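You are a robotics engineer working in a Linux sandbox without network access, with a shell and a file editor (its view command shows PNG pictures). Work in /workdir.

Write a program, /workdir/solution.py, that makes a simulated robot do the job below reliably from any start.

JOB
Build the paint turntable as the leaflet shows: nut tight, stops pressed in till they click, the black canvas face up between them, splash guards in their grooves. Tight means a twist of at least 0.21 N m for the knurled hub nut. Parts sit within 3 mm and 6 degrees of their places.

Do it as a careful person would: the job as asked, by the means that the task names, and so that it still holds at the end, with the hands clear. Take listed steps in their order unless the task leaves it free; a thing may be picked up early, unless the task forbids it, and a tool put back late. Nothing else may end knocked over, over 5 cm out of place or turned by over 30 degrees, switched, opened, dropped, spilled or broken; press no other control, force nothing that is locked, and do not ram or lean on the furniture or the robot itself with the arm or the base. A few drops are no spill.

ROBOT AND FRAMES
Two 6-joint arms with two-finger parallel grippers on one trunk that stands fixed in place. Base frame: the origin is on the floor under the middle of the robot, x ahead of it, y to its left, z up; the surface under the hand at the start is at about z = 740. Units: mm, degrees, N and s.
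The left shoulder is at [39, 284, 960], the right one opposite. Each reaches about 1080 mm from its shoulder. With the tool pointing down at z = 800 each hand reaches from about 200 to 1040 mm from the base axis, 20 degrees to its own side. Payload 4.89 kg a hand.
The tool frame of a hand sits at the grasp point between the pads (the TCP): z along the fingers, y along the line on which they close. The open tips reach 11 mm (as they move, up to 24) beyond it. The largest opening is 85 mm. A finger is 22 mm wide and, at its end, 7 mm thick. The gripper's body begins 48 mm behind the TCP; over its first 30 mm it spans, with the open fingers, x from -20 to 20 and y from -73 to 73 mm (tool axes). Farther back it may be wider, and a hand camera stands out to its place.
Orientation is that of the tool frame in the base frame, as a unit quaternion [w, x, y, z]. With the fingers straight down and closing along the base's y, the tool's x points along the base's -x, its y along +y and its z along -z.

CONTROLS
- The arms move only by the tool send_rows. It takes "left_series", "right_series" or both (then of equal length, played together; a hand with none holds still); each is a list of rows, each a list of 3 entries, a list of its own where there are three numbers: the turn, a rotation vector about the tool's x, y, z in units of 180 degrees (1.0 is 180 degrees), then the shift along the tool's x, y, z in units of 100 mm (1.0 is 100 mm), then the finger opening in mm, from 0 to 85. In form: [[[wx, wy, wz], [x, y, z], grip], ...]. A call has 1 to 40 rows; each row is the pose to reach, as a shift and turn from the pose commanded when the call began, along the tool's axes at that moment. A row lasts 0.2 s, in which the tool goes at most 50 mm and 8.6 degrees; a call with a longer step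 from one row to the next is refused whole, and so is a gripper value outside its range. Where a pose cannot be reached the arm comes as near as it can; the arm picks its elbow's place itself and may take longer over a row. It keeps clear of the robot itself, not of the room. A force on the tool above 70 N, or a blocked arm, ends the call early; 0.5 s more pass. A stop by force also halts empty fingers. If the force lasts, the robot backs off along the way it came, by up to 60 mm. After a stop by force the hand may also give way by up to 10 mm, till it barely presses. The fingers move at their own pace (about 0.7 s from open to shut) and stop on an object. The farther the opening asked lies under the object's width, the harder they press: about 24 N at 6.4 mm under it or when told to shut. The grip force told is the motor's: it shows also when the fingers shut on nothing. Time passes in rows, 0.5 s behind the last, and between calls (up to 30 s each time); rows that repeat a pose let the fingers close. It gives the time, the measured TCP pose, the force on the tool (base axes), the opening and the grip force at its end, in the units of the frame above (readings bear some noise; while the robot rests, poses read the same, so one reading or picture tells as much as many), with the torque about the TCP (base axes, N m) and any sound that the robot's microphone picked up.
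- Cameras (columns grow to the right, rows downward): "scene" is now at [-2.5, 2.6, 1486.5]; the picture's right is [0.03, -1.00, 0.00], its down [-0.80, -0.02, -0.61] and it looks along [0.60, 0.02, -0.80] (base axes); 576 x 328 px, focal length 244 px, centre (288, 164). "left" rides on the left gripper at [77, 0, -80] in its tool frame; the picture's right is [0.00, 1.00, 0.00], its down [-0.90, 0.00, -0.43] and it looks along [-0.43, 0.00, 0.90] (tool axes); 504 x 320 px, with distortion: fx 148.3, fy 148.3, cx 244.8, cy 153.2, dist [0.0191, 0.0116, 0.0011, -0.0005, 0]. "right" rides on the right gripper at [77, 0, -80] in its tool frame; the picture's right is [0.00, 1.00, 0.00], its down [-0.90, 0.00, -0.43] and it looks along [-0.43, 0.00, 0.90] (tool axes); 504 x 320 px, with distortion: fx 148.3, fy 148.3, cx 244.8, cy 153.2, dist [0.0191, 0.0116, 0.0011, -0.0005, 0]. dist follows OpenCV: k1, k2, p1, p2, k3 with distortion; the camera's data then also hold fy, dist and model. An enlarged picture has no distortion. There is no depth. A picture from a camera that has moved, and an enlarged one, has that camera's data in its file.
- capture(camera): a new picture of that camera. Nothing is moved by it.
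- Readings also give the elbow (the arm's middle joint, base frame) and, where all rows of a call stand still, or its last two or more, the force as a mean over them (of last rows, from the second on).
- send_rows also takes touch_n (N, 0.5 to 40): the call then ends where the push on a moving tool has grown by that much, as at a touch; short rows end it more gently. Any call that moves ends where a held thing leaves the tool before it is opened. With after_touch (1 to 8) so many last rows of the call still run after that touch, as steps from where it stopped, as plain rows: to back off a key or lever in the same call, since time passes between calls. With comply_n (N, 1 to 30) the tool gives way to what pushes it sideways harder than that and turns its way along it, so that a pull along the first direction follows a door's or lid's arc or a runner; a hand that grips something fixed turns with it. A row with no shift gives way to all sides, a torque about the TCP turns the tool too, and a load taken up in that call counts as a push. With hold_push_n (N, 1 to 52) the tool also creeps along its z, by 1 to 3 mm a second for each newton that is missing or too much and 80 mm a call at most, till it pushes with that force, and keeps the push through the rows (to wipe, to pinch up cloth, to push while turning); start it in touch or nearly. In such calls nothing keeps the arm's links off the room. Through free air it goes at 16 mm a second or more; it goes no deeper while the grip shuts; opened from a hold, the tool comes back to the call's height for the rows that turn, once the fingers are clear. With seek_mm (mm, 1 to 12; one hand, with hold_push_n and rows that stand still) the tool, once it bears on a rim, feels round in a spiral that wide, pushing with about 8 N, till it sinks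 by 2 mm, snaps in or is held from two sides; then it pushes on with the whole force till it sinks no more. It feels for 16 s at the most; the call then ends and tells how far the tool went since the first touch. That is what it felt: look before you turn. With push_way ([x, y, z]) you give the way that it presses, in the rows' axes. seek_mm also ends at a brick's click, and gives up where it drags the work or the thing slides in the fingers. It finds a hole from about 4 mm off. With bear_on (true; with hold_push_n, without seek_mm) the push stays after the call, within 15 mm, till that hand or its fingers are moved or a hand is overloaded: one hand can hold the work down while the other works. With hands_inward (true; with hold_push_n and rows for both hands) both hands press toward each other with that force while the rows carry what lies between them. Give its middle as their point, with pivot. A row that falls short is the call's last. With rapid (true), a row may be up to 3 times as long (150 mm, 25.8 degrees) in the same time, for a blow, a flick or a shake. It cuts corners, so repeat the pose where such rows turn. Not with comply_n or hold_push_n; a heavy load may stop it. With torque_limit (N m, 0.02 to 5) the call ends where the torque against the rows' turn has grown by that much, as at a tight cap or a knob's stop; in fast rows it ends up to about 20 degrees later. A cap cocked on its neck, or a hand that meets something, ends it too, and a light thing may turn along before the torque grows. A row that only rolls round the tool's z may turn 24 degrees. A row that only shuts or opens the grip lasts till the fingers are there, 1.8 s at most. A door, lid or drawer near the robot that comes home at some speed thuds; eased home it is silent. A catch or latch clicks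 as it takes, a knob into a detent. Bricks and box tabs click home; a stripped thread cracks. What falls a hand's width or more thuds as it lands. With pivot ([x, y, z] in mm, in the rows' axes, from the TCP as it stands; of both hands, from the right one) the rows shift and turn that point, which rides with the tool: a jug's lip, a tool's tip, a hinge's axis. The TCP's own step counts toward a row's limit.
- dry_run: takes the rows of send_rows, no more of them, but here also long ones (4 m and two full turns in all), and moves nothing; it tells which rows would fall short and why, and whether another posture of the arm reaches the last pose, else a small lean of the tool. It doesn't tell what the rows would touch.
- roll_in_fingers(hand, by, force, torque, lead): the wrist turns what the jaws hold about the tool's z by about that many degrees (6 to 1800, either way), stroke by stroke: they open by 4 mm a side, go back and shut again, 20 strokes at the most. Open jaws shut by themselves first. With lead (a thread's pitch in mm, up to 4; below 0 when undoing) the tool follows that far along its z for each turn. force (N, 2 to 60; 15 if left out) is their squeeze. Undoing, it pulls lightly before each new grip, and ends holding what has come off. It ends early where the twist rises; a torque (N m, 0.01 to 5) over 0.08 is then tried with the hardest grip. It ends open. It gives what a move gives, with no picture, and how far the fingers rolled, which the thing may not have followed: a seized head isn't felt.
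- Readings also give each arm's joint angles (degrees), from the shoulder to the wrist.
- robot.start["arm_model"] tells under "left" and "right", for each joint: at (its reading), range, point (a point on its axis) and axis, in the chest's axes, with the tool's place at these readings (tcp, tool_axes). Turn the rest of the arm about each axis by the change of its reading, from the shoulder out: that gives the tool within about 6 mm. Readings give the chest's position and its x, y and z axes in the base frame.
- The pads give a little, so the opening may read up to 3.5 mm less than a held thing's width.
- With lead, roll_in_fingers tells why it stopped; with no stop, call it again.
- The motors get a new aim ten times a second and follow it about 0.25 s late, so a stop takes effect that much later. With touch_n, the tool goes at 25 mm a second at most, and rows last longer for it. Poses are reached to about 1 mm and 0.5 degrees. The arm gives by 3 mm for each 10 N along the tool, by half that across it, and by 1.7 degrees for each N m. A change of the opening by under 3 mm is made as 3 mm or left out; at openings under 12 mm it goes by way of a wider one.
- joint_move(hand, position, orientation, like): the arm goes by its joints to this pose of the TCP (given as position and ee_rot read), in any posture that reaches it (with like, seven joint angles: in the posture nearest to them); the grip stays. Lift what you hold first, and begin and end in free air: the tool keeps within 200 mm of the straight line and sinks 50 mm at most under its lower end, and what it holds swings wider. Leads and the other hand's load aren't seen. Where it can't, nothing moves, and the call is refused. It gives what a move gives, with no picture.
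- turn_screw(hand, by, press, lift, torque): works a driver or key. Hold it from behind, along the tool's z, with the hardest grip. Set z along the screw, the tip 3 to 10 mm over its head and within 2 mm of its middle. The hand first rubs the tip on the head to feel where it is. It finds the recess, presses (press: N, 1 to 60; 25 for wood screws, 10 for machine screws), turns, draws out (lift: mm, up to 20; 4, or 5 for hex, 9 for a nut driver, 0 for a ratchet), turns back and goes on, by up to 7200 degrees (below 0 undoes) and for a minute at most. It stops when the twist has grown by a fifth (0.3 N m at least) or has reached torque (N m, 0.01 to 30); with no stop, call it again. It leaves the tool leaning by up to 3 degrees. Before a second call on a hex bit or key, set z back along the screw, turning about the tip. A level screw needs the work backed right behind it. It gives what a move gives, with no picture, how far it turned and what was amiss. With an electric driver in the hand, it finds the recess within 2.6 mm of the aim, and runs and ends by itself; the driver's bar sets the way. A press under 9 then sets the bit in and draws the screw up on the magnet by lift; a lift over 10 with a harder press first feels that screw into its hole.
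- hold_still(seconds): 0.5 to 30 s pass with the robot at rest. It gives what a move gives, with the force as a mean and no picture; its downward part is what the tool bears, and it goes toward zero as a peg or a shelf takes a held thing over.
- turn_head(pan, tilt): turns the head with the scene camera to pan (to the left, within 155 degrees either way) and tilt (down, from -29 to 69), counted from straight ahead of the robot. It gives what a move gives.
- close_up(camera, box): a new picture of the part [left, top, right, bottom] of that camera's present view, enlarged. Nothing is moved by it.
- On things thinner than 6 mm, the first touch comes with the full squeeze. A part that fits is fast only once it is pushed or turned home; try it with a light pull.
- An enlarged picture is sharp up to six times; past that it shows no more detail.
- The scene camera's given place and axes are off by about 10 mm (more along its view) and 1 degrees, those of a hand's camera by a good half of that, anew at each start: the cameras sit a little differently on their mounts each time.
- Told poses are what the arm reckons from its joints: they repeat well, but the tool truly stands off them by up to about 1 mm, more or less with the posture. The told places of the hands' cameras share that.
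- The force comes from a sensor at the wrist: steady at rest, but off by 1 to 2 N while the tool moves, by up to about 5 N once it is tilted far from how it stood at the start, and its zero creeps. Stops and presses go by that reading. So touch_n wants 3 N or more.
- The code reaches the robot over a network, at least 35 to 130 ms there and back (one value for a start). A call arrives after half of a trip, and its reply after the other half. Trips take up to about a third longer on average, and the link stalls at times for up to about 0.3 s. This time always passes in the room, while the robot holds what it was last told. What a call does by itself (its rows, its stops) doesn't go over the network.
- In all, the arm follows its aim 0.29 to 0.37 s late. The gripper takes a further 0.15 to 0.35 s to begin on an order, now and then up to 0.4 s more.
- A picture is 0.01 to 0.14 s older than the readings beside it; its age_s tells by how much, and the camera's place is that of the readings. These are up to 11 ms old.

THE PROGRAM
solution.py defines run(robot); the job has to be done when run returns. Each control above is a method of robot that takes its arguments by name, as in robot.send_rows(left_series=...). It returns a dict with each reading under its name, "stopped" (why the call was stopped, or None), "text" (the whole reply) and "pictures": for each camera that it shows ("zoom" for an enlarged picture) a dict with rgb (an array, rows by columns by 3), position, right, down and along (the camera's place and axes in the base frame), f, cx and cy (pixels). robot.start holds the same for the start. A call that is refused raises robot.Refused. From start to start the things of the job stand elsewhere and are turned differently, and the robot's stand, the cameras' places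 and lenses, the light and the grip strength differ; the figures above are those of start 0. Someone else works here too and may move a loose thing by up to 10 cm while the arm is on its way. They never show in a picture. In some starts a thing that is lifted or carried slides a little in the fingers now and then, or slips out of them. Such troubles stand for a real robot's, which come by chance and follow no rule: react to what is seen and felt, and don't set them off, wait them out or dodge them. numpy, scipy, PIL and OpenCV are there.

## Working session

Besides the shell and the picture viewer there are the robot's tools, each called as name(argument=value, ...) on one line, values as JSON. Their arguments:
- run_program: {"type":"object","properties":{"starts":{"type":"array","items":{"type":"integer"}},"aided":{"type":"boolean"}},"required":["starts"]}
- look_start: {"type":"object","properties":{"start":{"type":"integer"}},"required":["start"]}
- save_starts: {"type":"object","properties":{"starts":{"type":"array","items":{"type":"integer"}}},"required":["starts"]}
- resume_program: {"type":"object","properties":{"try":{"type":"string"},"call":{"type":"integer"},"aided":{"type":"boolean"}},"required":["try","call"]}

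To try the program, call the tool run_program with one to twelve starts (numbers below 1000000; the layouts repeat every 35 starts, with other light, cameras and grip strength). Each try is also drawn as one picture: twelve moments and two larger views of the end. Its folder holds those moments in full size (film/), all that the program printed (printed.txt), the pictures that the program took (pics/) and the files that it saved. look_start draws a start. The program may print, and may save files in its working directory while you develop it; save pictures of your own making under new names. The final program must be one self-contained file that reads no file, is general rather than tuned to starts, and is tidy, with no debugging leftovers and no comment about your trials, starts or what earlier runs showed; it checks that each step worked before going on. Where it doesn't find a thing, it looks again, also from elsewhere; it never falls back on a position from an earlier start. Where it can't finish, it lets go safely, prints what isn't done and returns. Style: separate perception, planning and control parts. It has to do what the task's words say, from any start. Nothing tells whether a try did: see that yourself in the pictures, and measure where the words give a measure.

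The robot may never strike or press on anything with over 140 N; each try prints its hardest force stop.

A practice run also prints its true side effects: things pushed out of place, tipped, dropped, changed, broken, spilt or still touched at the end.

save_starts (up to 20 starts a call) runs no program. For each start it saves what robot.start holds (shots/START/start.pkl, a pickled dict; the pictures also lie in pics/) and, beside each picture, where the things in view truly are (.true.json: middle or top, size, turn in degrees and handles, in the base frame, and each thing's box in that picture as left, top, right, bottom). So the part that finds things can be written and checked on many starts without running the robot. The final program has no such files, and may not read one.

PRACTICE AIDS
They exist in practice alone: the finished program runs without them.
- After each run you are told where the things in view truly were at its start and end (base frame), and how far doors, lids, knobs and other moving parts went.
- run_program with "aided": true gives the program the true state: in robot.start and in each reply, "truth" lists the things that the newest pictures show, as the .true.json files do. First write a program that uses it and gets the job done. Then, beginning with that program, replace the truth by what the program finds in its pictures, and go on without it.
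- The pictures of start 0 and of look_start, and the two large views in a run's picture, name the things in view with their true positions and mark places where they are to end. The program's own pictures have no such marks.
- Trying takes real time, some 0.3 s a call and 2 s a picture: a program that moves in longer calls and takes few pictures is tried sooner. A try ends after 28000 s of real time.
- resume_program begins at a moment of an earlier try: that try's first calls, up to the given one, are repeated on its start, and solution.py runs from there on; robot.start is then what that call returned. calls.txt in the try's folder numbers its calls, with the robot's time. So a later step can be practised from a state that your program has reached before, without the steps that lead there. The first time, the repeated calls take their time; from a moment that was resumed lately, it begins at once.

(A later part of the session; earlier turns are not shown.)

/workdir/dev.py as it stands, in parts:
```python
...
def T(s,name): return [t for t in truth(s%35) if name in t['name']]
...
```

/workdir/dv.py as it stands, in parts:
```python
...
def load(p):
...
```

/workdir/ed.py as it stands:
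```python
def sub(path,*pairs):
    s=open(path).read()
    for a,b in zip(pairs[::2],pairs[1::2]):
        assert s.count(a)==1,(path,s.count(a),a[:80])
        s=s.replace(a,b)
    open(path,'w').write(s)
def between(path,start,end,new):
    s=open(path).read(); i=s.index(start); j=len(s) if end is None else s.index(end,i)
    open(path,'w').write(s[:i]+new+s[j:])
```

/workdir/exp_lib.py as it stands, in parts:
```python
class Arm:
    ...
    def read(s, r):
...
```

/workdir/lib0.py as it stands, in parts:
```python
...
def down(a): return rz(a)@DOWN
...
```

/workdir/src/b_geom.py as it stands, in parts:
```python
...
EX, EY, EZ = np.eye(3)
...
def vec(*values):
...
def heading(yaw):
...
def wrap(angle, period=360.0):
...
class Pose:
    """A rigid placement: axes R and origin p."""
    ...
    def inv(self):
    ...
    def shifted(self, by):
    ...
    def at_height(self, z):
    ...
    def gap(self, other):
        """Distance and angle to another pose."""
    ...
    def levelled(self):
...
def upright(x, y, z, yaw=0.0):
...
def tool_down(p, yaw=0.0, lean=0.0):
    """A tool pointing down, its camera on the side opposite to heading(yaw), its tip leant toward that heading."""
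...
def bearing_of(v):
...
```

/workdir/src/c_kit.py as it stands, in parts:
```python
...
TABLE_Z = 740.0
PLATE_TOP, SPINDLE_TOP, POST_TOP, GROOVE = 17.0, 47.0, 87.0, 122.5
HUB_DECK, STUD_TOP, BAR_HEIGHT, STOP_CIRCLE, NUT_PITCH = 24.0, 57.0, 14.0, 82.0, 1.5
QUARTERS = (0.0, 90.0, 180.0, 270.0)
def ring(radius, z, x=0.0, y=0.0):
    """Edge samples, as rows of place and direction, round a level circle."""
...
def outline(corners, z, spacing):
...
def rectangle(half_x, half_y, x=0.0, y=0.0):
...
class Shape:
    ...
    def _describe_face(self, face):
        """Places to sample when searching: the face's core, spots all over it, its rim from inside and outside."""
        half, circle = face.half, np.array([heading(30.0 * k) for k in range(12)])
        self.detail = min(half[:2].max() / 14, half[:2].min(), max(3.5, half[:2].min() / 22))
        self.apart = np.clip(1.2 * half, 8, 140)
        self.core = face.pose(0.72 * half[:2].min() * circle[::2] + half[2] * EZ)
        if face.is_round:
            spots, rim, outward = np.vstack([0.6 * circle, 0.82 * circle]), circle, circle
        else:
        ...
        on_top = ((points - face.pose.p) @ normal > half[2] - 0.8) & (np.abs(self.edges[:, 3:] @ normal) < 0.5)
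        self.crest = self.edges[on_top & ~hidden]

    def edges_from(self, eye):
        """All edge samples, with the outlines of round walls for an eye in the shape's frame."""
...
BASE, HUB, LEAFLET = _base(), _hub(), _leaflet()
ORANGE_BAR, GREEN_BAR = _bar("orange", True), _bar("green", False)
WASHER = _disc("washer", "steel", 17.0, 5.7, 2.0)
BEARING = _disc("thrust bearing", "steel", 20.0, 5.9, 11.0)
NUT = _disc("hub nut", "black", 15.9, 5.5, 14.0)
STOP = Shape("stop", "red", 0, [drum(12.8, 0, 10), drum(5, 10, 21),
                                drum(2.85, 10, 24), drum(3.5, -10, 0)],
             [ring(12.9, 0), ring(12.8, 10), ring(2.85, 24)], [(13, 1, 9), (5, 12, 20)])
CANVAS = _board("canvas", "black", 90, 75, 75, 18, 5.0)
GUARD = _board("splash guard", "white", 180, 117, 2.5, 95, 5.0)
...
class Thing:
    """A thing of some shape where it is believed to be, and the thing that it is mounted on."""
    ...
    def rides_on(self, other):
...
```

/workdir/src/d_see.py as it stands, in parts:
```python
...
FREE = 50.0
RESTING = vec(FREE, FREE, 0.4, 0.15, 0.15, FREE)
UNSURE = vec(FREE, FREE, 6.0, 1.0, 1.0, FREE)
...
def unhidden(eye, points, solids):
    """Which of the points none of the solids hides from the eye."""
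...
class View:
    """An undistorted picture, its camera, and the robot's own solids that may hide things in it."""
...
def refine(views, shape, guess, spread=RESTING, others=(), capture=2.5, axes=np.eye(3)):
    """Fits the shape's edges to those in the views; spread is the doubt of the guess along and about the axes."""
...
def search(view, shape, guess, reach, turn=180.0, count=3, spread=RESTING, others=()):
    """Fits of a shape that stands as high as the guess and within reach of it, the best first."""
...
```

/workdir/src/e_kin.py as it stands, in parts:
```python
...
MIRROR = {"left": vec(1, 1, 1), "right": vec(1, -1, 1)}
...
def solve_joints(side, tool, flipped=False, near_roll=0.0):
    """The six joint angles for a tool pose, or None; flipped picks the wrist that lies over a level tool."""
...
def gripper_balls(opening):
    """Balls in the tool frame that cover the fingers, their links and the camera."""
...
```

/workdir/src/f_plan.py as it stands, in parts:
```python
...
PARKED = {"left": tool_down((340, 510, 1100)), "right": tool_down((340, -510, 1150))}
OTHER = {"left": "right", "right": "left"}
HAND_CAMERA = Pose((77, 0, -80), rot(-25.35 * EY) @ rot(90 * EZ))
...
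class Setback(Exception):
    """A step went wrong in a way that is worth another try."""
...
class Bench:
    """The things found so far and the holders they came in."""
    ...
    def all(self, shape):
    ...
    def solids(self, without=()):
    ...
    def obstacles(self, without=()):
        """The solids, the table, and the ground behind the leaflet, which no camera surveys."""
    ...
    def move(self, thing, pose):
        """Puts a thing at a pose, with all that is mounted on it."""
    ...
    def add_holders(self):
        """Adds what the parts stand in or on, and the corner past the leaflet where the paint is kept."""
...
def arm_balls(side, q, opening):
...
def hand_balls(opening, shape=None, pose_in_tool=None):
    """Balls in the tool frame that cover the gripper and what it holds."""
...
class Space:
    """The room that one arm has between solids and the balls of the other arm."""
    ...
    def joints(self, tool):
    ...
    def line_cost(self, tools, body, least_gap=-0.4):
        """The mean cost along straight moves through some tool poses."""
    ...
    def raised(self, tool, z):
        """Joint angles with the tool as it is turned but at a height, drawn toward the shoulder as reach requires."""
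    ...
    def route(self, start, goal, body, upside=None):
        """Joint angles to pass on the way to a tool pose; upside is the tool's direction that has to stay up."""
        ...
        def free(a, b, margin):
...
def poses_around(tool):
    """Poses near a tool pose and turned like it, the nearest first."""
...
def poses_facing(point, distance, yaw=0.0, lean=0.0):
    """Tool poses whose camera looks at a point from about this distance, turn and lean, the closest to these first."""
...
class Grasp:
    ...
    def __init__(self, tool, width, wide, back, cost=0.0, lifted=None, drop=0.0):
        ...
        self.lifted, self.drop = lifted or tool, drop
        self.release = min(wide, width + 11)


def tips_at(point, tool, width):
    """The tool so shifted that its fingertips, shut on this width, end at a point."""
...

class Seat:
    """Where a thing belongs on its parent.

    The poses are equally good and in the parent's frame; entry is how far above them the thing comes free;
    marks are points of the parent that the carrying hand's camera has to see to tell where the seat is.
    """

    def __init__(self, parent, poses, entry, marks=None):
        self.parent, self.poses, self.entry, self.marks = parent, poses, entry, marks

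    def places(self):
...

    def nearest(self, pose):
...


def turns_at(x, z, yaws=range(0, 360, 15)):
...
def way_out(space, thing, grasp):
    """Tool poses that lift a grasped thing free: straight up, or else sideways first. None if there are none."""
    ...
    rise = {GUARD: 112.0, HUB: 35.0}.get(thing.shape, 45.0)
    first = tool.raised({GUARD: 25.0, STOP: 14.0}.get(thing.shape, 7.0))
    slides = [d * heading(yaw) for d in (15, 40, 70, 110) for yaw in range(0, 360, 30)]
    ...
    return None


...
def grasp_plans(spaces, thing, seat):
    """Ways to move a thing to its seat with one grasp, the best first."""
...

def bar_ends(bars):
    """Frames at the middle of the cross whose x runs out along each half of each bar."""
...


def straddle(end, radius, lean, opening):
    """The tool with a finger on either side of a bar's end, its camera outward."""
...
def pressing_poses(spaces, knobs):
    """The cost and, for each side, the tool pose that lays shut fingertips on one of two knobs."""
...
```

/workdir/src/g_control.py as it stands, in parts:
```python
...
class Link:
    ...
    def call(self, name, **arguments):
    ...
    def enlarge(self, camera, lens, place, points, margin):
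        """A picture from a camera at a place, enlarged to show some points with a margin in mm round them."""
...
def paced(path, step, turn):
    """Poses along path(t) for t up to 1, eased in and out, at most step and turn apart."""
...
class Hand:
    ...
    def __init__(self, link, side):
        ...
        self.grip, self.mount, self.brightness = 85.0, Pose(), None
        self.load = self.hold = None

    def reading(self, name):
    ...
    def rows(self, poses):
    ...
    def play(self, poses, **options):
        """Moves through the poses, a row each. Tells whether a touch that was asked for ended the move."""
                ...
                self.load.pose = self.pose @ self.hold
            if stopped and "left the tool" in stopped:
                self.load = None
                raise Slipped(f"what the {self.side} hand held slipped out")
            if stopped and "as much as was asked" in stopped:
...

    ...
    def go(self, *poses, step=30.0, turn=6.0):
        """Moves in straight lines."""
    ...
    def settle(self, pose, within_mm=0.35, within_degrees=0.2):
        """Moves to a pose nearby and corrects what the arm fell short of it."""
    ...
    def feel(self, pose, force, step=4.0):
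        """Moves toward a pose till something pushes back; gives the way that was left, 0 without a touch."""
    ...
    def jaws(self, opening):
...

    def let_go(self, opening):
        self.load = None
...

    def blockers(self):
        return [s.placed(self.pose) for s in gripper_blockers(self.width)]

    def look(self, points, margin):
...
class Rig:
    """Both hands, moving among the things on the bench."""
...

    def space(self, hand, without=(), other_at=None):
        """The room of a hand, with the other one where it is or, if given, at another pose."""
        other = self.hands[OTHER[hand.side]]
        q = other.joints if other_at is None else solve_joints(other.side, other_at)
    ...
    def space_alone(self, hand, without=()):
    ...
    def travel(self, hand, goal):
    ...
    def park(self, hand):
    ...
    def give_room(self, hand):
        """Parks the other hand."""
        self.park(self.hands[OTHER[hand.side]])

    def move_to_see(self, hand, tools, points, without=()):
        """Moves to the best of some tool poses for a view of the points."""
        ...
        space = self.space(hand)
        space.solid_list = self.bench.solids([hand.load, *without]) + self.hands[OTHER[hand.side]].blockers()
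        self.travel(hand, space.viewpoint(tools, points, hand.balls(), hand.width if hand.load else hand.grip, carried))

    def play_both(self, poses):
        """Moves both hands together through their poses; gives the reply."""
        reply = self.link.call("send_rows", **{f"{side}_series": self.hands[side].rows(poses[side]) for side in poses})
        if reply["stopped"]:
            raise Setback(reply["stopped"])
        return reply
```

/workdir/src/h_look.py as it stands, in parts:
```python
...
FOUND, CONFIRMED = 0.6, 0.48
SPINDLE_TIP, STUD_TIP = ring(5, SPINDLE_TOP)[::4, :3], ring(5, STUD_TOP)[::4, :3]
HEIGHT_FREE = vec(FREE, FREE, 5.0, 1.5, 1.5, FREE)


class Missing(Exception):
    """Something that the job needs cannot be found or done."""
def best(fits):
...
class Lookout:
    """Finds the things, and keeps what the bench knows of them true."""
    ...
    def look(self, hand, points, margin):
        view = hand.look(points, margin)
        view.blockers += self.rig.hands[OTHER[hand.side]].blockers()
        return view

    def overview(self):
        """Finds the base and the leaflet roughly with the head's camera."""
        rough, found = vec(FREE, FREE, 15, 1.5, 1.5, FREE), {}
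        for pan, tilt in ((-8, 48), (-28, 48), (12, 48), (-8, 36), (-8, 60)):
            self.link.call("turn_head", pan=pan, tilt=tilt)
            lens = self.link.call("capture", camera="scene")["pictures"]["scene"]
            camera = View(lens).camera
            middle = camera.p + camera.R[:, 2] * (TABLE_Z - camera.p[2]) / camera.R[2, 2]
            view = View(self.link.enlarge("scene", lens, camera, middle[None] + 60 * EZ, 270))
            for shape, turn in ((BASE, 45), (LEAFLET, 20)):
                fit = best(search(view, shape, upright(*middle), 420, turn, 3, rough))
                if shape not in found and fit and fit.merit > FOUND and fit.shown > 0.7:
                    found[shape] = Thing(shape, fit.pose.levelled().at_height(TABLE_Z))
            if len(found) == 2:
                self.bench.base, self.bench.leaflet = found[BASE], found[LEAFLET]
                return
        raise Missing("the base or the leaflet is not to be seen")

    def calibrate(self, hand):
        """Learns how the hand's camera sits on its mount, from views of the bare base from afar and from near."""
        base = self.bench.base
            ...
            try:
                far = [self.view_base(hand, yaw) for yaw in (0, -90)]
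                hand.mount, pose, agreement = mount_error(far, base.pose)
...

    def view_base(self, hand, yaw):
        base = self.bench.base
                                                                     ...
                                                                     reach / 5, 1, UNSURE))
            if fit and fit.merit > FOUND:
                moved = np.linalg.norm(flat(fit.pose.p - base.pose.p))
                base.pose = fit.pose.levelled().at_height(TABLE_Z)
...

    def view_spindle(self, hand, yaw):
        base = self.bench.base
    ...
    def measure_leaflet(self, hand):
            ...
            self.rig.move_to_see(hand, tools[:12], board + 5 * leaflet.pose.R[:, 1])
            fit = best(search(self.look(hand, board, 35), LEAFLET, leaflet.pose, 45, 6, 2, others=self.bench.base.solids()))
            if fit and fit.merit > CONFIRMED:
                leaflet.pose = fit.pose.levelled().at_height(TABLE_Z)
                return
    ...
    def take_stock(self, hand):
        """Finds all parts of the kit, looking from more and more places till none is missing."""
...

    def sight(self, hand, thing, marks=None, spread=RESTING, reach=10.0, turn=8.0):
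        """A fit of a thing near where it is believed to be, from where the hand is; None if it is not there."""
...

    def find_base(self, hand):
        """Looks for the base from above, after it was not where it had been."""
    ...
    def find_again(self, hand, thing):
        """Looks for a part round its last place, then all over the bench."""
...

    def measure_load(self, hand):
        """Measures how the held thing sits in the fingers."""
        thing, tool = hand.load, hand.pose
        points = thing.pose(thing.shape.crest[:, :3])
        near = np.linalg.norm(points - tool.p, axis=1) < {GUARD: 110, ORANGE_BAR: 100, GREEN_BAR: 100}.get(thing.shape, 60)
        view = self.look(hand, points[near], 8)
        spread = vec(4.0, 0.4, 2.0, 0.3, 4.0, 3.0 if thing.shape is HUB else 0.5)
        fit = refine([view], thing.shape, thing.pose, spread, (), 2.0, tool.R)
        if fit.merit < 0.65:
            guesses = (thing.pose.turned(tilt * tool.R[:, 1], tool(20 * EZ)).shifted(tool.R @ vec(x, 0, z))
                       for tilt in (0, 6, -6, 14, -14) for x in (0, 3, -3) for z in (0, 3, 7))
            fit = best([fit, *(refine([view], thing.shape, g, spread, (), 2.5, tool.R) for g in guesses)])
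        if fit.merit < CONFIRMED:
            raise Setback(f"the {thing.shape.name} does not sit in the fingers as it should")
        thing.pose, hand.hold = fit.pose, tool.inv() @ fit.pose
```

```bash
cd /workdir; python3 - <<'E'
from ed import *
H='src/h_look.py'
between(H,'SPINDLE_TIP, STUD_TIP','class Missing','''SPINDLE_TIP, STUD_TIP = ring(5, SPINDLE_TOP)[::4, :3], ring(5, STUD_TOP)[::4, :3]


''')
between(H,'    def overview','    def calibrate','''    def overview(self):
        """Finds the base, and the leaflet that faces it, roughly with the head's camera."""
        rough = vec(FREE, FREE, 15, 1.5, 1.5, FREE)
        for pan, tilt in ((-8, 48), (-28, 48), (12, 48), (-8, 36), (-8, 60)):
            self.link.call("turn_head", pan=pan, tilt=tilt)
            lens = self.link.call("capture", camera="scene")["pictures"]["scene"]
            camera = View(lens).camera
            middle = camera.p + camera.R[:, 2] * (TABLE_Z - camera.p[2]) / camera.R[2, 2]
            view = View(self.link.enlarge("scene", lens, camera, middle[None] + 60 * EZ, 270))
            base = best(search(view, BASE, upright(*middle), 420, 45, 3, rough))
            if base and base.merit > FOUND and base.shown > 0.7:
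                self.bench.base = Thing(BASE, base.pose.levelled().at_height(TABLE_Z))
                leaflet = best(search(view, LEAFLET, upright(*base.pose.p).shifted(-260 * EY), 200, 15, 4, rough,
                                      self.bench.solids()))
                if leaflet and leaflet.merit > 0.8 and leaflet.shown > 0.7:
                    self.bench.leaflet = Thing(LEAFLET, leaflet.pose.levelled().at_height(TABLE_Z))
                    return
        raise Missing("the base or the leaflet is not to be seen")

''')
sub(H,'far = [self.view_base(hand, yaw) for yaw in (0, -90)]','far = [self.view_base(hand, yaw, aside) for yaw, aside in ((0, 95), (-90, -95))]')
between(H,'    def view_base','    def view_spindle','''    def view_base(self, hand, yaw, aside):
        base = self.bench.base
        for margin, reach in ((15, 45), (110, 140), (15, 45), (110, 140), (15, 45)):
            corners = base.pose(np.array([(*c, POST_TOP + 1) for c in rectangle(125, 125)]))
            if margin < 50:
                self.rig.move_to_see(hand, poses_facing(base.pose.p + aside * heading(yaw + 90), 350, yaw)[:12], corners)
            view = self.look(hand, corners, margin)
            fit = best(f for dz in range(-28, 29, 8) for f in search(view, BASE, base.pose.raised(dz), reach,
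                                                                     reach / 5, 1, UNSURE))
            if fit and fit.merit > FOUND:
                base.pose = fit.pose.levelled().at_height(TABLE_Z)
                if margin < 50:
                    hand.brightness = view.brightness
                    return fit.matches[0]
        raise Setback("the base is not where it was seen")

''')
sub(H,'LEAFLET, leaflet.pose, 45, 6, 2, others=self.bench.base.solids()))','LEAFLET, leaflet.pose, 60, 6, 3, vec(FREE, FREE, 2, 0.7, 0.7, FREE),\n                              self.bench.base.solids()))',
 '            if fit and fit.merit > CONFIRMED:\n                leaflet.pose','            if fit and fit.merit > FOUND:\n                leaflet.pose')
between(H,'    def sight(self','    def find_base','''    def look_at(self, hand, points, margin):
        """A view of those of the points that the hand itself does not hide."""
        plain = unhidden((hand.pose @ HAND_CAMERA).p, points, hand.blockers())
        return self.look(hand, points[plain] if plain.sum() > 3 else points, margin)

    def sight(self, hand, thing, marks=None, reach=10.0, turn=8.0):
        """The pose of a level thing near where it is believed to be, from where the hand is; None if it is not there."""
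        shape, others = thing.shape, self.bench.solids([thing])
        view = self.look_at(hand, thing.pose(shape.outline if marks is None else marks), reach)
        spread = np.r_[RESTING[:5], turn]
        fit = refine([view], shape, thing.pose, spread, others)
        if fit.merit < 0.7:
            fit = best([fit, *search(view, shape, thing.pose, reach, turn, 2, spread, others)])
        return fit.pose.levelled().at_height(thing.pose.p[2]) if fit.merit > CONFIRMED else None

    def update(self, hand, thing, marks=None, reach=10.0, turn=8.0):
        """Corrects the place of a thing and of what it bears; tells whether it was seen."""
        pose = self.sight(hand, thing, marks, reach, turn)
        if pose:
            self.bench.move(thing, pose)
        return bool(pose)

    def sights_from_above(self, hand, thing, distance, reach=10.0, turn=8.0):
        """The poses in which a thing is seen from one side after the other."""
        points = thing.pose(thing.shape.outline)
        for yaw in (0, -70, 70):
            tools = poses_facing(points.mean(axis=0), distance, yaw * MIRROR[hand.side][1])
            self.rig.move_to_see(hand, tools, thing.pose(thing.shape.spots) + EZ, [thing])
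            yield from filter(None, [self.sight(hand, thing, None, reach, turn)])

    def update_cross(self, hand):
        """Finds how the cross stands, which turns freely on the spindle."""
        (hub,), (orange,), (green,), (canvas,) = map(self.bench.all, (HUB, ORANGE_BAR, GREEN_BAR, CANVAS))
        guide = canvas if canvas.parent else green
        for _ in range(2):
            for pose in self.sights_from_above(hand, guide, 235, 10, 30):
                self.bench.move(hub, pose @ guide.pose.inv() @ hub.pose)
                if guide is green and self.update(hand, orange):
                    self.bench.move(green, pose)
                return
            self.find_base(hand)
        raise Missing("the cross is not to be seen")

    def confirm(self, hand, thing):
        """Tells whether a thing is seen to lie where it was set down, and notes how."""
        looks = itertools.chain([self.sight(hand, thing)], self.sights_from_above(hand, thing, 150 + thing.shape.radius))
        for pose in filter(None, looks):
            if np.all(pose.gap(thing.pose) < vec(3.0, 6.0)):
                self.bench.move(thing, pose)
                return True
        return False

''')
between(H,'    def measure_load',None,'''    def measure_load(self, hand):
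        """Measures how the held thing sits in the fingers."""
        thing, tool = hand.load, hand.pose
        view = self.look_at(hand, thing.pose(thing.shape.outline), 8)
        spread = vec(4.0, 0.4, 2.0, 0.3, 4.0, 3.0 if thing.shape is HUB else 0.5)
        fit = refine([view], thing.shape, thing.pose, spread, (), 2.0, tool.R)
        if fit.merit < 0.65:
            guesses = (thing.pose.turned(tilt * tool.R[:, 1], tool(20 * EZ)).shifted(tool.R @ vec(x, 0, z))
                       for tilt in (0, 6, -6, 14, -14) for x in (0, 3, -3) for z in (0, 3, 7))
            fit = best([fit, *(refine([view], thing.shape, g, spread, (), 2.5, tool.R) for g in guesses)])
        if fit.merit < CONFIRMED:
            raise Setback(f"the {thing.shape.name} does not sit in the fingers as it should")
        thing.pose, hand.hold = fit.pose, tool.inv() @ fit.pose

    def watch_load(self, hand):
        """Measures with the other hand's camera how a flat thing, held level by its faces, sits in the fingers."""
        thing = hand.load
        pose = next(self.sights_from_above(self.rig.other(hand), thing, 235, 25, 30), None)
        if not pose:
            raise Setback(f"the {thing.shape.name} does not sit in the fingers as it should")
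        thing.pose, hand.hold = pose, hand.pose.inv() @ pose
''')
sub(H,'self.rig.hands[OTHER[hand.side]].blockers()','self.rig.other(hand).blockers()')
sub('src/c_kit.py','''        self.crest = self.edges[on_top & ~hidden]
''','''        self.crest = self.edges[on_top & ~hidden]
        self.outline = (self.crest if self.radius > 50 else self.edges)[::2, :3]
''')
G='src/g_control.py'
sub(G,'''    def space(self, hand, without=(), other_at=None):''','''    def other(self, hand):
        return self.hands[OTHER[hand.side]]

    def space(self, hand, without=(), other_at=None):''',
'other = self.hands[OTHER[hand.side]]','other = self.other(hand)',
'self.park(self.hands[OTHER[hand.side]])','self.park(self.other(hand))',
'self.hands[OTHER[hand.side]].blockers()','self.other(hand).blockers()',
'''            if stopped and "left the tool" in stopped:
                self.load = None
''','''            if self.load and ("left the tool" in (stopped or "") or self.width < self.empty_below):
                self.load = None
''',
'''        self.load = self.hold = None
''','''        self.load = self.hold = self.empty_below = None
''',
'''    def let_go(self''','''    def seize(self, thing, grasp):
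        """Shuts the fingers on a thing; tells whether they hold it."""
        short = (thing.pose @ grasp.tool).inv()(self.pose.p) * vec(1, 0, 1)
        self.jaws(grasp.shut)
        if abs(self.width - grasp.width) < (grasp.width - grasp.shut) / 2 and self.reading("grasp_force") > 5:
            self.load, self.hold = thing, grasp.lifted.inv().shifted(-short)
            self.empty_below, thing.parent = (grasp.width + grasp.shut) / 2, None
        return bool(self.load)

    def let_go(self''')
sub('src/f_plan.py','self.release = min(wide, width + 11)','self.shut, self.release = width - 8.0 if width > 20 else 0.0, min(wide, width + 11)')
E
cat > src/i_carry.py <<'E'
# ======================================================================================
# Control: taking things and setting them on their seats
# ======================================================================================

# offsets tried when a thing does not go in: along its x and y, and about its z
NUDGES = [vec(0, 0, 0), vec(0, 0, 0), vec(0, 1, 0), vec(0, -1, 0), vec(1, 0, 0), vec(-1, 0, 0), vec(0, 0, 1),
          vec(0, 0, -1), vec(0, 0, 0)]


class Lost(Setback):
    """A thing is not where it was believed to be."""


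class Carrier:
    """Moves single things, checking each stage."""

    def __init__(self, rig, lookout):
        self.rig, self.lookout, self.bench = rig, lookout, rig.bench

    def plans(self, thing, seat):
        return grasp_plans([self.rig.space_alone(hand, [thing]) for hand in self.rig.hands.values()], thing, seat)

    def mount(self, thing, seat):
        """Gets a thing onto its seat, beginning anew after a setback."""
        for _ in range(6):
            hand = None
            try:
                hand, plan = self.reach_for(thing, seat)
                origin = Seat(Thing(thing.shape, thing.pose), [Pose()], LIFT_FREE.get(thing.shape, 0.0))
                self.take(hand, thing, plan.grasp)
                try:
                    self.set_down(hand, plan.grasp, seat, plan.place)
                except Setback as setback:
                    if hand.load:
                        print(f"putting the {thing.shape.name} back: {setback}")
                        self.set_down(hand, plan.grasp, origin, origin.parent.pose)
                    raise
                if not self.lookout.confirm(self.witness(hand, thing), thing):
                    raise Lost(f"the {thing.shape.name} is not on its seat")
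                thing.parent = seat.parent
                return
            except (Lost, Slipped) as setback:
                print(f"looking for the {thing.shape.name}: {setback}")
                self.lookout.find_again(hand, thing)
            except Setback as setback:
                print(f"taking the {thing.shape.name} again: {setback}")
                if hand and hand.load:
                    break
        raise Missing(f"the {thing.shape.name} cannot be mounted")

    def witness(self, hand, thing):
        """The hand whose camera can see a thing that this hand has hold of."""
        return self.rig.other(hand) if thing.shape is CANVAS else hand

    def reach_for(self, thing, seat):
        """Brings a hand before the thing, by the best plan to which there is a free path."""
        for plan in self.plans(thing, seat):
            hand = self.rig.hands[plan.side]
            try:
                self.rig.give_room(hand)
                hand.grip = plan.grasp.wide
                self.rig.travel(hand, thing.pose @ plan.grasp.tool.shifted(plan.grasp.back))
                return hand, plan
            except NoWay:
                continue
        raise Missing(f"no hand can get at the {thing.shape.name}")

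    def take(self, hand, thing, grasp):
        """From before a thing: looks at it, takes hold of it and lifts it free."""
        if self.witness(hand, thing) is hand and not self.lookout.update(hand, thing, reach=12):
            raise Lost("it is not where it was seen")
        tool, space = thing.pose @ grasp.tool, self.rig.space(hand, [thing])
        before, path = tool.shifted(thing.pose.R @ grasp.back), way_out(space, thing, grasp)
        if not path or space.line_cost([tool, before], gripper_balls(grasp.wide), -2.0) == math.inf:
            raise Setback("there is no room for the fingers")
        hand.settle(before)
        if hand.feel(tool, 5.0) < 2.0:
            hand.settle(tool, 0.8, 0.5)
            hand.seize(thing, grasp)
        if not hand.load:
            hand.jaws(grasp.wide)
            hand.go(before, step=12)
            raise Lost("the fingers did not get round it")
        hand.go(*path, step=8 if thing.shape is CANVAS else 14)

    def aim(self, hand, seat, place):
        """Brings the held thing just over its seat, as both are seen now; gives the seat's place."""
        thing = hand.load

        def over_seat(clearance):
            return seat.nearest(place).raised(seat.entry + clearance) @ hand.hold.inv()

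        for _ in range(3):
            if seat.marks is None:
                break
            marks = seat.parent.pose(seat.marks)
            self.rig.move_to_see(hand, poses_around(over_seat(22)), marks + 0.5 * EZ)
            if self.lookout.update(hand, seat.parent, seat.marks, turn=seat.turn):
                break
            self.lookout.find_base(hand)
        else:
            raise Setback(f"the {seat.parent.shape.name} is not to be seen")
        self.rig.travel(hand, over_seat(12))
        if self.witness(hand, thing) is hand:
            self.lookout.measure_load(hand)
        else:
            self.lookout.watch_load(hand)
        return seat.nearest(place)

    def set_down(self, hand, grasp, seat, place):
        """Lowers the held thing onto its seat, lets go and draws back."""
        thing = hand.load
        for nudge in NUDGES:
            place = self.aim(hand, seat, place)
            tool = place @ upright(*nudge[:2], 0, nudge[2] * min(1.5, 50 / thing.shape.radius)) @ hand.hold.inv()
            hand.settle(tool.raised(seat.entry + 3))
            if self.lower(hand, tool, grasp, seat):
                hand.let_go(grasp.release)
                thing.pose = place
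                hand.go(hand.pose.shifted(place.R @ grasp.back), step=14)
                return
            hand.go(tool.raised(seat.entry + 12), step=12)
        raise Setback(f"the {thing.shape.name} does not go onto its seat")

    def lower(self, hand, tool, grasp, seat):
        """Lowers the held thing from over its seat; tells whether it got there."""
        if hand.load.shape is STOP and seat.marks is not None:
            hand.feel(tool, 4.0, 1.5)
            return self.is_level(hand, seat)
        if seat.entry > 20 and hand.feel(tool.raised(seat.entry - 7), 3.0, 1.5):
            return False
        if grasp.drop:
            return hand.feel(tool.raised(grasp.drop), 3.0, 2.5) < 1.5
        if hand.feel(tool.raised(5), 6.0, 3.0):
            return False
        return hand.feel(tool.raised(-2.5), 3.5, 1.5) < 5.0

    def is_level(self, hand, seat):
        """Tells whether the parent still lies as it did: a peg that misses its hole tips the cross without a force."""
        pose = self.lookout.sight(hand, seat.parent, seat.marks, turn=seat.turn)
        return bool(pose) and np.linalg.norm(pose(seat.marks) - seat.parent.pose(seat.marks), axis=1).mean() < 1.5
E
cat > src/j_job.py <<'E'
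# ======================================================================================
# The job, step by step as the leaflet shows it
# ======================================================================================

NUT_TWIST, STOP_PUSH = 0.3, 27.0


class Job:
    def __init__(self, robot):
        self.rig = Rig(robot)
        self.bench, self.lookout = self.rig.bench, Lookout(self.rig)
        self.carrier = Carrier(self.rig, self.lookout)
        self.left, self.right = self.rig.hands["left"], self.rig.hands["right"]

    def steps(self):
        return [("find the kit", self.survey), ("lay the first washer on the base", self.first_washer),
                ("put on the thrust bearing", self.bearing), ("put on the hub", self.hub),
                ("lay in the orange arm", self.orange_arm), ("lay the green arm across it", self.green_arm),
                ("lay on the second washer", self.second_washer), ("put on the nut", self.nut),
                ("tighten the nut", self.tighten_nut), ("put in the stops", self.stops),
                ("press the stops home", self.press_stops), ("lay in the canvas", self.canvas),
                ("square the cross to the base", self.square_cross), ("put in the splash guards", self.guards)]

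    def the(self, shape):
        return self.bench.all(shape)[0]

    def loose(self, shape):
        """One of this kind that is not mounted yet."""
        return min((t for t in self.bench.all(shape) if not t.parent), key=lambda t: t.pose.p[1] - t.pose.p[0])

    def bars(self):
        return [self.the(ORANGE_BAR), self.the(GREEN_BAR)]

    def survey(self):
        for hand in (self.right, self.left):
            hand.go(hand.pose.at_height(max(PARKED[hand.side].p[2], hand.pose.p[2])))
            hand.sweep([solve_joints(hand.side, PARKED[hand.side])], 44, 7.8)
        self.lookout.overview()
        self.lookout.calibrate(self.left)
        self.lookout.measure_leaflet(self.left)
        self.lookout.calibrate(self.right)
        self.rig.give_room(self.left)
        self.lookout.take_stock(self.left)

    def on_spindle(self, shape, poses):
        entry = SPINDLE_TOP - poses[0].p[2]
        self.carrier.mount(self.loose(shape), Seat(self.bench.base, poses, entry, SPINDLE_TIP, 0.3))

    def on_stud(self, shape, parent, poses, marks, turn):
        entry = self.the(HUB).pose.p[2] + STUD_TOP - (parent.pose @ poses[0]).p[2]
        self.carrier.mount(self.loose(shape), Seat(parent, poses, entry, marks, turn))

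    def first_washer(self):
        self.on_spindle(WASHER, turns_at(0, PLATE_TOP))

    def bearing(self):
        self.on_spindle(BEARING, turns_at(0, PLATE_TOP + WASHER.height))

    def hub(self):
        self.on_spindle(HUB, turns_at(0, PLATE_TOP + WASHER.height + BEARING.height, QUARTERS))

    def orange_arm(self):
        self.on_stud(ORANGE_BAR, self.the(HUB), turns_at(0, HUB_DECK, QUARTERS), LUG_MARKS, 8)

    def green_arm(self):
        self.on_stud(GREEN_BAR, self.the(ORANGE_BAR), turns_at(0, 0, (90, 270)), NOTCH_MARKS, 8)

    def second_washer(self):
        self.on_stud(WASHER, self.the(HUB), turns_at(0, HUB_DECK + BAR_HEIGHT), STUD_TIP, 0.3)

    def nut(self):
        self.on_stud(NUT, self.the(HUB), turns_at(0, STUD_TOP - 8), STUD_TIP, 0.3)

    def straddle_bar(self, hand, options, opening):
        """Puts the fingers on either side of a bar's end, at the first of some tool poses to which there is a way."""
        self.rig.give_room(hand)
        hand.grip = opening
        for tool in options:
            try:
                self.rig.travel(hand, tool.raised(40))
            except NoWay:
                continue
            if hand.feel(tool, 4.0, 3.0) > 3:
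                hand.go(tool.raised(40))
                raise Setback("the fingers did not get round the cross arm")
            return tool
        raise Setback("there is no way to the cross arm")

    def tighten_nut(self):
        """The left hand keeps the cross from turning while the right one runs the nut down."""
        nut, holder, turner = self.the(NUT), self.left, self.right
        tight = self.the(HUB).pose.p[2] + HUB_DECK + BAR_HEIGHT + WASHER.height
        self.rig.give_room(holder)
        self.lookout.update_cross(holder)
        over_nut = tips_at(nut.pose(3.5 * EZ), tool_down(EZ), 46)
        space = self.rig.space(holder, other_at=over_nut)
        holds = [straddle(end, 85, lean, 32) for end in bar_ends(self.bars()) for lean in (45, 55, 35)]
        self.straddle_bar(holder, cheapest(holds, lambda t: space.line_cost([t, t.raised(40)], gripper_balls(32))), 32)
        turner.grip = 46.0
        self.rig.travel(turner, over_nut.raised(40))
        if not self.lookout.update(turner, nut):
            raise Setback("the nut is not to be seen")
        over_nut = tips_at(nut.pose(3.5 * EZ), tool_down(EZ), 46)
        turner.settle(over_nut.raised(40))
        is_tight = turner.feel(over_nut, 5.0) < 2 and turner.screw(nut.pose.p[2] - tight, NUT_PITCH, NUT_TWIST)
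        turner.go(turner.pose.raised(40), over_nut.raised(40))
        if is_tight:
            nut.pose = nut.pose.at_height(tight)
            is_tight = self.lookout.confirm(turner, nut)
        self.rig.park(turner)
        holder.go(holder.pose.raised(40))
        if not is_tight:
            raise Setback("the nut did not come tight")

    def stops(self):
        self.rig.give_room(self.left)
        self.lookout.update_cross(self.left)
        for bar, x in itertools.product(self.bars(), (STOP_CIRCLE, -STOP_CIRCLE)):
            seat = Seat(bar, turns_at(x, BAR_HEIGHT + 3), 7, ring(10, BAR_HEIGHT, x)[::4, :3], 1.0)
            self.carrier.mount(self.loose(STOP), seat)

    def cross_turned(self, angle, plan):
        """What a planner gives if the cross were turned by an angle."""
        hub = self.the(HUB)
        pose = hub.pose
        self.bench.move(hub, pose.turned(angle * EZ))
        result = plan()
        self.bench.move(hub, pose)
        return result

    def turn_cross(self, angle, tolerance):
        """Turns the cross by one of its ends."""
        hand, hub = self.left, self.the(HUB)
        goal = hub.pose.yaw + angle
        for _ in range(4):
            angle = wrap(goal - hub.pose.yaw)
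            if abs(angle) < tolerance:
                return
            rotor = [t for t in self.bench.things if t.rides_on(hub)]
            space, sweep = self.rig.space_alone(hand, rotor), angle + math.copysign(1.2, angle)

            def arc(tool, count):
                return [tool.turned(a * EZ, hub.pose.p) for a in np.linspace(0, sweep, count)]

            ends = cheapest([straddle(end, 94, 0, 36) for end in bar_ends(self.bars())],
                            lambda tool: space.line_cost(arc(tool, 4), gripper_balls(36)))
            tool = self.straddle_bar(hand, ends, 36)
            hand.jaws(28)
            hand.play(paced(lambda t: tool.turned(t * sweep * EZ, hub.pose.p), 6, 3))
            hand.jaws(36)
            hand.go(hand.pose.raised(45), step=12)
            self.bench.move(hub, hub.pose.turned(angle * EZ))
            self.lookout.update_cross(hand)
        raise Setback("the cross does not stay as it is turned")

    def press_stops(self):
        """Presses opposite stops together, one with each hand, so that the cross does not tip."""
        for bar in self.bars():
            pair = [stop for stop in self.bench.all(STOP) if stop.parent is bar]

            def plan():
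                spaces = [self.rig.space_alone(hand) for hand in (self.left, self.right)]
                return pressing_poses(spaces, [stop.pose(STOP.height * EZ) for stop in pair])

            if plan()[1] is None:
                self.turn_cross(min((45, -45), key=lambda angle: self.cross_turned(angle, plan)[0]), 6)
            tools = plan()[1]
            if tools is None:
                raise Setback("the hands cannot get at two opposite stops")
            for hand in (self.left, self.right):
                hand.grip = 0.0
                self.rig.travel(hand, tools[hand.side].raised(25))
            depth = self.rig.press_both(tools, STOP_PUSH)
            for stop in pair:
                stop.pose = stop.pose.at_height(bar.pose.p[2] + BAR_HEIGHT)
            self.rig.park(self.right)
            self.lookout.update_cross(self.left)

    def canvas(self):
        canvas, hub = self.the(CANVAS), self.the(HUB)
        seat = Seat(hub, turns_at(0, HUB_DECK + BAR_HEIGHT + 10, QUARTERS), 14)
        self.rig.give_room(self.left)
        pose = next(self.lookout.sights_from_above(self.left, canvas, 235, 20), None)
        if pose:
            canvas.pose = pose
        else:
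            self.lookout.find_again(self.left, canvas)

        def cost():
            return min((plan.cost for plan in self.carrier.plans(canvas, seat)), default=math.inf)

        self.turn_cross(min(range(-45, 45, 15), key=lambda angle: self.cross_turned(angle, cost) + abs(angle) / 90), 4)
        self.rig.give_room(self.right)
        self.lookout.update_cross(self.right)
        self.carrier.mount(canvas, seat)

    def square_cross(self):
        self.turn_cross(wrap(self.bench.base.pose.yaw - self.the(CANVAS).pose.yaw, 90), 2.5)

    def guards(self):
        for side in QUARTERS:
            frame = upright(0, 0, 0, side)
            grooves = frame(np.vstack([ring(4, POST_TOP, GROOVE, y)[::4, :3] for y in (114, -114)]))
            poses = [frame @ pose for pose in turns_at(GROOVE, PLATE_TOP, (90, 270))]
            self.carrier.mount(self.loose(GUARD), Seat(self.bench.base, poses, POST_TOP - PLATE_TOP, grooves, 2.0))

    def withdraw(self):
        for hand in (self.left, self.right):
            self.rig.park(hand)


def run(robot):
    job = Job(robot)
    steps = job.steps()
    try:
        while steps:
            steps[0][1]()
            steps.pop(0)
    except (Missing, Setback) as reason:
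        print(f"Stopped: {reason}. Not done: {'; '.join(name for name, _ in steps)}.")
    job.withdraw()
E
python3 - <<'E'
import sys; sys.path.insert(0,'/workdir')
from ed import *
import os; os.chdir('/workdir')
F='src/f_plan.py'
sub(F,'''    marks are points of the parent that the carrying hand's camera has to see to tell where the seat is.
    """

    def __init__(self, parent, poses, entry, marks=None):
        self.parent, self.poses, self.entry, self.marks = parent, poses, entry, marks
''','''    marks are points of the parent that the carrying hand's camera has to see to tell where the seat is,
    and turn is by how much that view may correct the parent's turn.
    """

    def __init__(self, parent, poses, entry, marks=None, turn=0.0):
        self.parent, self.poses, self.entry, self.marks, self.turn = parent, poses, entry, marks, turn
''',
'first = tool.raised({GUARD: 25.0, STOP: 14.0}.get(thing.shape, 7.0))','first = tool.raised(LIFT_FREE.get(thing.shape, 4.0) + 3)',
'class Seat:','''LIFT_FREE = {GUARD: 22.0, STOP: 11.0, WASHER: 4.0}


class Seat:''',
'def bar_ends','''def cheapest(options, cost):
    """The options that are possible at all, the cheapest first."""
    costs = [cost(option) for option in options]
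    return [options[k] for k in np.argsort(costs) if costs[k] < math.inf]


def bar_ends''')
sub('src/h_look.py','''ring(5, STUD_TOP)[::4, :3]
''','''ring(5, STUD_TOP)[::4, :3]
LUG_MARKS = np.vstack([STUD_TIP, ring(24, 30.5)[::7, :3]])
NOTCH_MARKS = outline(rectangle(22, 12), BAR_HEIGHT, 11.0)[:, :3]
''')
G='src/g_control.py'
sub(G,'''    def blockers(self):''','''    def screw(self, travel, pitch, twist):
        """Turns what lies between the fingers down its thread; tells whether the twist was reached near its end."""
        turned, expected = 0.0, 360 * travel / pitch
        for _ in range(12):
            reply = self.link.call("roll_in_fingers", hand=self.side, by=float(np.clip(expected + 240 - turned, 360, 1800)),
                                   force=15, torque=twist, lead=pitch)
            self.grip, turned = self.width, turned + reply["fingers rolled"]
            if "torque asked" in (reply["stopped"] or "") and turned > expected - 480:
                return True
            if turned > expected + 1080:
                break
        return False

    def blockers(self):''')
between(G,'    def play_both',None,'''    def play_both(self, poses):
        """Moves both hands together through their poses."""
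        reply = self.link.call("send_rows", **{f"{side}_series": self.hands[side].rows(poses[side]) for side in poses})
        if reply["stopped"]:
            raise Setback(reply["stopped"])
        return reply

    def press_both(self, tools, push):
        """From above, lowers both hands past their tool poses till each pushes so hard; gives their mean depth."""
        def lower(depths):
            return self.play_both({side: [tool.raised(-d) for d in depths] for side, tool in tools.items()})

        lower([-15, -8, -4, -4, -4])
        for side, hand in self.hands.items():
            hand.settle(tools[side].raised(4))
        zero = {side: hand.reading("force")[2] for side, hand in self.hands.items()}
        lower([*np.arange(-3, 11.1, 1.0), 11, 11])
        for _ in range(3):
            pushes = [hand.reading("force")[2] - zero[side] for side, hand in self.hands.items()]
            depth = np.mean([tools[side].p[2] - hand.pose.p[2] for side, hand in self.hands.items()])
            if np.mean(pushes) > push - 2:
                break
            lower([depth + push / 3.3] * 4)
        lower([-2, -8, -25, -25])
        return depth
''')
E
cat > t7.py <<'E'
exec(open('dev.py').read()); exec(''.join(open('src/'+f).read() for f in sorted(os.listdir('src')) if f[0] in 'ghij'))
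LEAF={0:(707,-256,0),1:(710,-256,0),5:(655,-250,1.8),8:(754,-245,-4),9:(702,-250,-1.5),12:(698,-250,.4),15:(735,-250,-2.7),17:(748,-248,0),10:(707,-250,0),3:(676,-247,.8)}
def bench_of(s):
    b=Bench(); t=T(s,'primed')[0]['centre']; ox,oy=t[0]-1025,t[1]-20
    def th(shape,x,y,z,yaw=0): b.things.append(Thing(shape,upright(x,y,z,yaw))); return b.things[-1]
    t=T(s,'turntable base')[0]; b.base=Thing(BASE,upright(*t['centre'][:2],740,wrap(t['yaw'],90)))
    x,y,a=LEAF.get(s,(707,-252,0)); b.leaflet=Thing(LEAFLET,upright(x+ox,y+oy,740,a))
    for y in (71,-1): th(WASHER,891+ox,y+oy,758)
    for x in (496,442,388,334): th(STOP,x+ox,85+oy,754)
    for y in (-103,-138,-173,-208): th(GUARD,410+ox,y+oy,746)
    th(CANVAS,1025+ox,20+oy,780)
    for sh,n in ((BEARING,'bearing'),(HUB,'turntable hub'),(NUT,'nut'),(ORANGE_BAR,'orange'),(GREEN_BAR,'green')):
        t=T(s,n)[0]; th(sh,*t['centre'][:2],740,t['yaw'])
    b.add_holders(); return b
def space(b,side,without=()):
    o='left' if side=='right' else 'right'
    return Space(side,b.obstacles(without),arm_balls(o,solve_joints(o,PARKED[o]),85))
class Car:
  def __init__(s,b): s.b=b
  def plans(s,thing,seat): return grasp_plans([space(s.b,x,[thing]) for x in ('left','right')],thing,seat)
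  def mount(s,thing,seat):
    b=s.b; P=s.plans(thing,seat)
    if not P: print('  !!',thing.shape.name,'NO PLAN',end=''); thing.pose=seat.places()[0]; thing.parent=seat.parent; return
    c,side,g,place=P[0]; sp=space(b,side,[thing]); tool=thing.pose@g.tool; out=way_out(sp,thing,g); body=hand_balls(g.width,thing.shape,g.lifted.inv())
    above=place.raised(seat.entry+12)@g.lifted
    try:
        r0=space(b,sp.side).route(solve_joints(sp.side,PARKED[sp.side]),tool.shifted(thing.pose.R@g.back),hand_balls(g.wide))
        r1=sp.route(sp.joints(out[-1]),above,body,g.lifted.R[2]); n='%d/%d'%(len(r0),len(r1))
    except Setback as e: n='!!'+str(e)
    lean=math.degrees(math.acos(-tool.R[2,2]))
    if side=='right' or c>4 or n[0]=='!' or out[0].gap(out[1])[0] or lean>1: print(' | %s %s c%.1f l%d %s%s'%(thing.shape.name[:3],sp.side[0],c,lean,n,' slide' if out[0].gap(out[1])[0] else ''),end='')
    if thing.shape is CANVAS: print(' yaw %d->%d cross %d j5 %d %d'%(bearing_of(tool.R[:,2]),bearing_of(above.R[:,2]),wrap(place.yaw,90),sp.joints(tool)[4],sp.joints(above)[4]),end='')
    thing.pose=place; thing.parent=seat.parent
if __name__=='__main__':
  for s in [int(a) for a in sys.argv[1:]] or [0,1,2,3,5,6,7,8,9,10,11,12,13,14,15,16,17,18,19]:
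    b=bench_of(s); print(s,end=''); t0=time.time(); j=Job.__new__(Job); j.bench=b; j.carrier=Car(b)
    for f in (j.first_washer,j.bearing,j.hub,j.orange_arm,j.green_arm,j.second_washer,j.nut): f()
    for bar,x in itertools.product(j.bars(),(82,-82)): j.carrier.mount(j.loose(STOP),Seat(bar,turns_at(x,17),7))
    for bar in j.bars():
        pair=[x for x in b.all(STOP) if x.parent is bar]
        plan=lambda: pressing_poses([space(b,x) for x in ('left','right')],[x.pose(24*EZ) for x in pair])
        print(' | press',round(bar.pose.yaw),[round(j.cross_turned(a,plan)[0],1) for a in (0,45,-45)],end='')
    C,hub=j.the(CANVAS),j.the(HUB); seat=Seat(hub,turns_at(0,48,QUARTERS),14)
    cs={a:j.cross_turned(a,lambda:min((p.cost for p in j.carrier.plans(C,seat)),default=math.inf)) for a in range(-45,45,15)}
    print(' |',[round(float(c),1) for c in cs.values()],end=''); a=min(cs,key=cs.get); b.move(hub,hub.pose.turned(a*EZ)); j.carrier.mount(C,seat); b.move(hub,hub.pose.turned(-a*EZ))
    j.guards()
    print('  %.0fs'%(time.time()-t0),flush=True)
E
(python3 t7.py 0 1 2 3 5 6 7 8 9 10 > v/p1.txt 2>&1 &) ; timeout 560 python3 t7.py 11 12 13 14 15 16 17 18 19 > v/p2.txt 2>&1; cat v/p1.txt v/p2.txt | sed 's/np.float64//g'
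```

```text
11Traceback (most recent call last):
  File "/workdir/t7.py", line 37, in <module>
    for f in (j.first_washer,j.bearing,j.hub,j.orange_arm,j.green_arm,j.second_washer,j.nut): f()
                                                                                              ~^^
  File "<string>", line 704, in hub
  File "<string>", line 691, in on_spindle
  File "/workdir/t7.py", line 30, in mount
    lean=math.degrees(math.acos(-tool.R[2,2]))
                      ~~~~~~~~~^^^^^^^^^^^^^^
ValueError: math domain error
```

```bash
cd /workdir; pkill -f t7.py; sed -i 's/math.acos(-tool.R\[2,2\])/math.acos(min(1,-tool.R[2,2]))/' t7.py; (python3 t7.py 0 1 2 3 5 6 7 8 9 10 > v/p1.txt 2>&1 &) ; timeout 560 python3 t7.py 11 12 13 14 15 16 17 18 19 > v/p2.txt 2>&1; cat v/p1.txt v/p2.txt | sed 's/np.float64//g'
```

```text
0 | was l c2.0 l8 1/1 | ora r c3.4 l20 3/3 | gre r c3.4 l12 3/3 | press 177 [(3.2), (1.7), (1.3)] | press -93 [(1.3), (1.3), (1.7)] | [inf, 1.8, 1.8, 2.7, inf, inf] | can l c1.8 l70 1/3 yaw -80->-97 cross -18 j5 21 13  43s
1 | was r c2.3 l0 1/3 | ora r c3.2 l15 3/3 slide | gre r c3.5 l12 3/3 | was l c3.4 l8 1/3 | sto r c1.5 l0 1/3 | sto r c1.6 l0 1/3 | press 178 [(3.3), (1.2), (1.7)] | press 88 [(1.4), (1.7), (1.2)] | [2.6, 1.8, inf, inf, inf, inf] | can l c1.8 l70 1/3 yaw -80->-112 cross -31 j5 22 13 | spl r c1.3 l0 1/1 | spl r c0.6 l0 1/3  44s
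2 | thr l c2.0 l15 1/3 | ora r c2.0 l9 3/3 | gre r c2.1 l19 3/3 | press 180 [(3.2), (1.2), (1.6)] | press 90 [(1.4), (1.6), (1.2)] | [1.9, 1.6, 1.8, inf, inf, inf] | can l c1.6 l70 1/3 yaw -80->-109 cross -29 j5 21 18  43s
3 | ora r c1.4 l0 3/3  !! green cross arm NO PLAN | hub l c2.1 l15 1/3 | press 0 [(3.2), (1.1), (1.6)] | press 90 [(1.4), (1.6), (1.1)] | [2.3, 1.7, 1.8, inf, inf, inf] | can l c1.7 l70 1/3 yaw -80->-109 cross -29 j5 22 13  44s
5 | was r c2.2 l0 1/1 | ora l c1.5 l20 1/3 | gre r c1.9 l9 3/3 | was l c3.4 l8 1/3 | press 180 [(3.3), (1.2), (1.6)] | press 90 [(1.4), (1.6), (1.2)] | [2.4, 1.8, inf, inf, inf, inf] | can l c1.8 l70 1/3 yaw -80->-109 cross -29 j5 22 14 | spl r c1.3 l0 1/1 | spl r c0.6 l0 1/3  41s
6 | gre l c2.0 l10 1/3 | sto r c1.6 l0 1/3 | press 180 [(3.2), (1.6), (1.1)] | press 90 [(1.4), (1.1), (1.6)] | [1.7, 1.6, 1.6, 1.9, inf, inf] | can l c1.6 l70 1/3 yaw -69->-99 cross -29 j5 21 22  41s
7 | ora r c1.4 l0 3/3  !! green cross arm NO PLAN | press 0 [(3.2), (1.2), (1.6)] | press 90 [(1.4), (1.6), (1.2)] | [1.9, 1.6, 1.8, inf, inf, inf] | can l c1.6 l70 1/3 yaw -80->-109 cross -29 j5 21 18  44s
8 | ora l c1.3 l9 1/3  !! green cross arm NO PLAN | press 0 [(3.2), (1.3), (1.5)] | press 90 [(1.4), (1.5), (1.3)] | [1.8, 1.6, 1.6, inf, inf, inf] | can l c1.6 l70 1/3 yaw -69->-99 cross -29 j5 24 13  47s
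11 | ora l c1.5 l20 1/1  !! green cross arm NO PLAN | press 0 [(3.2), (1.3), (1.5)] | press 90 [(1.4), (1.5), (1.3)] | [1.8, 1.6, 1.6, inf, inf, inf] | can l c1.6 l70 1/3 yaw -69->-99 cross -29 j5 24 13  42s
12 | ora l c1.4 l20 1/3 | gre l c1.4 l20 1/3 | sto r c1.6 l0 1/3 | press 0 [(3.2), (1.6), (1.1)] | press -90 [(1.4), (1.1), (1.6)] | [1.7, 1.6, 1.6, 1.9, inf, inf] | can l c1.6 l70 1/3 yaw -69->-99 cross -29 j5 21 22  44s
13 | ora r c1.5 l0 3/3 | gre r c3.4 l11 3/3 | press 180 [(3.2), (1.1), (1.6)] | press 90 [(1.4), (1.6), (1.1)] | [2.3, 1.7, 1.8, inf, inf, inf] | can l c1.7 l70 1/3 yaw -80->-109 cross -29 j5 22 13  47s
14 | ora l c1.4 l9 1/1 | gre l c2.3 l20 1/3 slide | hub l c2.3 l14 1/3 | sto r c1.6 l0 1/3 | press 0 [(3.2), (1.6), (1.1)] | press 90 [(1.4), (1.1), (1.6)] | [1.7, 1.6, 1.6, 1.9, inf, inf] | can l c1.6 l70 1/3 yaw -69->-99 cross -30 j5 21 22  43s
15  !! orange cross arm NO PLAN | gre l c3.1 l23 1/3 | hub r c2.2 l0 3/3 | sto r c1.5 l0 1/1 | press 91 [(1.4), (1.2), (1.7)] | press 1 [(3.3), (1.7), (1.2)] | [2.3, 1.6, 1.7, 1.9, inf, inf] | can l c1.6 l70 1/3 yaw -80->-108 cross -28 j5 20 34  40s
16 | ora l c1.3 l20 1/3 | gre l c3.1 l29 1/3 slide | press 0 [(3.2), (1.6), (1.3)] | press -90 [(1.4), (1.3), (1.6)] | [1.7, 1.6, 1.6, 1.9, inf, inf] | can l c1.6 l70 1/3 yaw -69->-99 cross -29 j5 22 18  41s
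17  !! orange cross arm NO PLAN  !! green cross arm NO PLAN | press -90 [(1.4), (1.5), (1.3)] | press 0 [(3.2), (1.3), (1.5)] | [1.8, 1.6, 1.6, inf, inf, inf] | can l c1.6 l70 1/3 yaw -69->-99 cross -29 j5 24 13  46s
18 | ora r c1.7 l0 3/3 | gre l c2.7 l29 3/3 | press 0 [(3.2), (1.3), (1.5)] | press 90 [(1.4), (1.5), (1.3)] | [1.8, 1.6, 1.6, inf, inf, inf] | can l c1.6 l70 1/3 yaw -69->-99 cross -29 j5 24 13  43s
19 | ora l c2.0 l29 1/3 slide | gre r c6.3 l15 3/3 | press 180 [(3.2), (1.4), (1.6)] | press 90 [(1.4), (1.6), (1.4)] | [1.8, 1.7, 1.7, inf, inf, inf] | can l c1.7 l70 1/3 yaw -69->-99 cross -29 j5 24 13  33s
```

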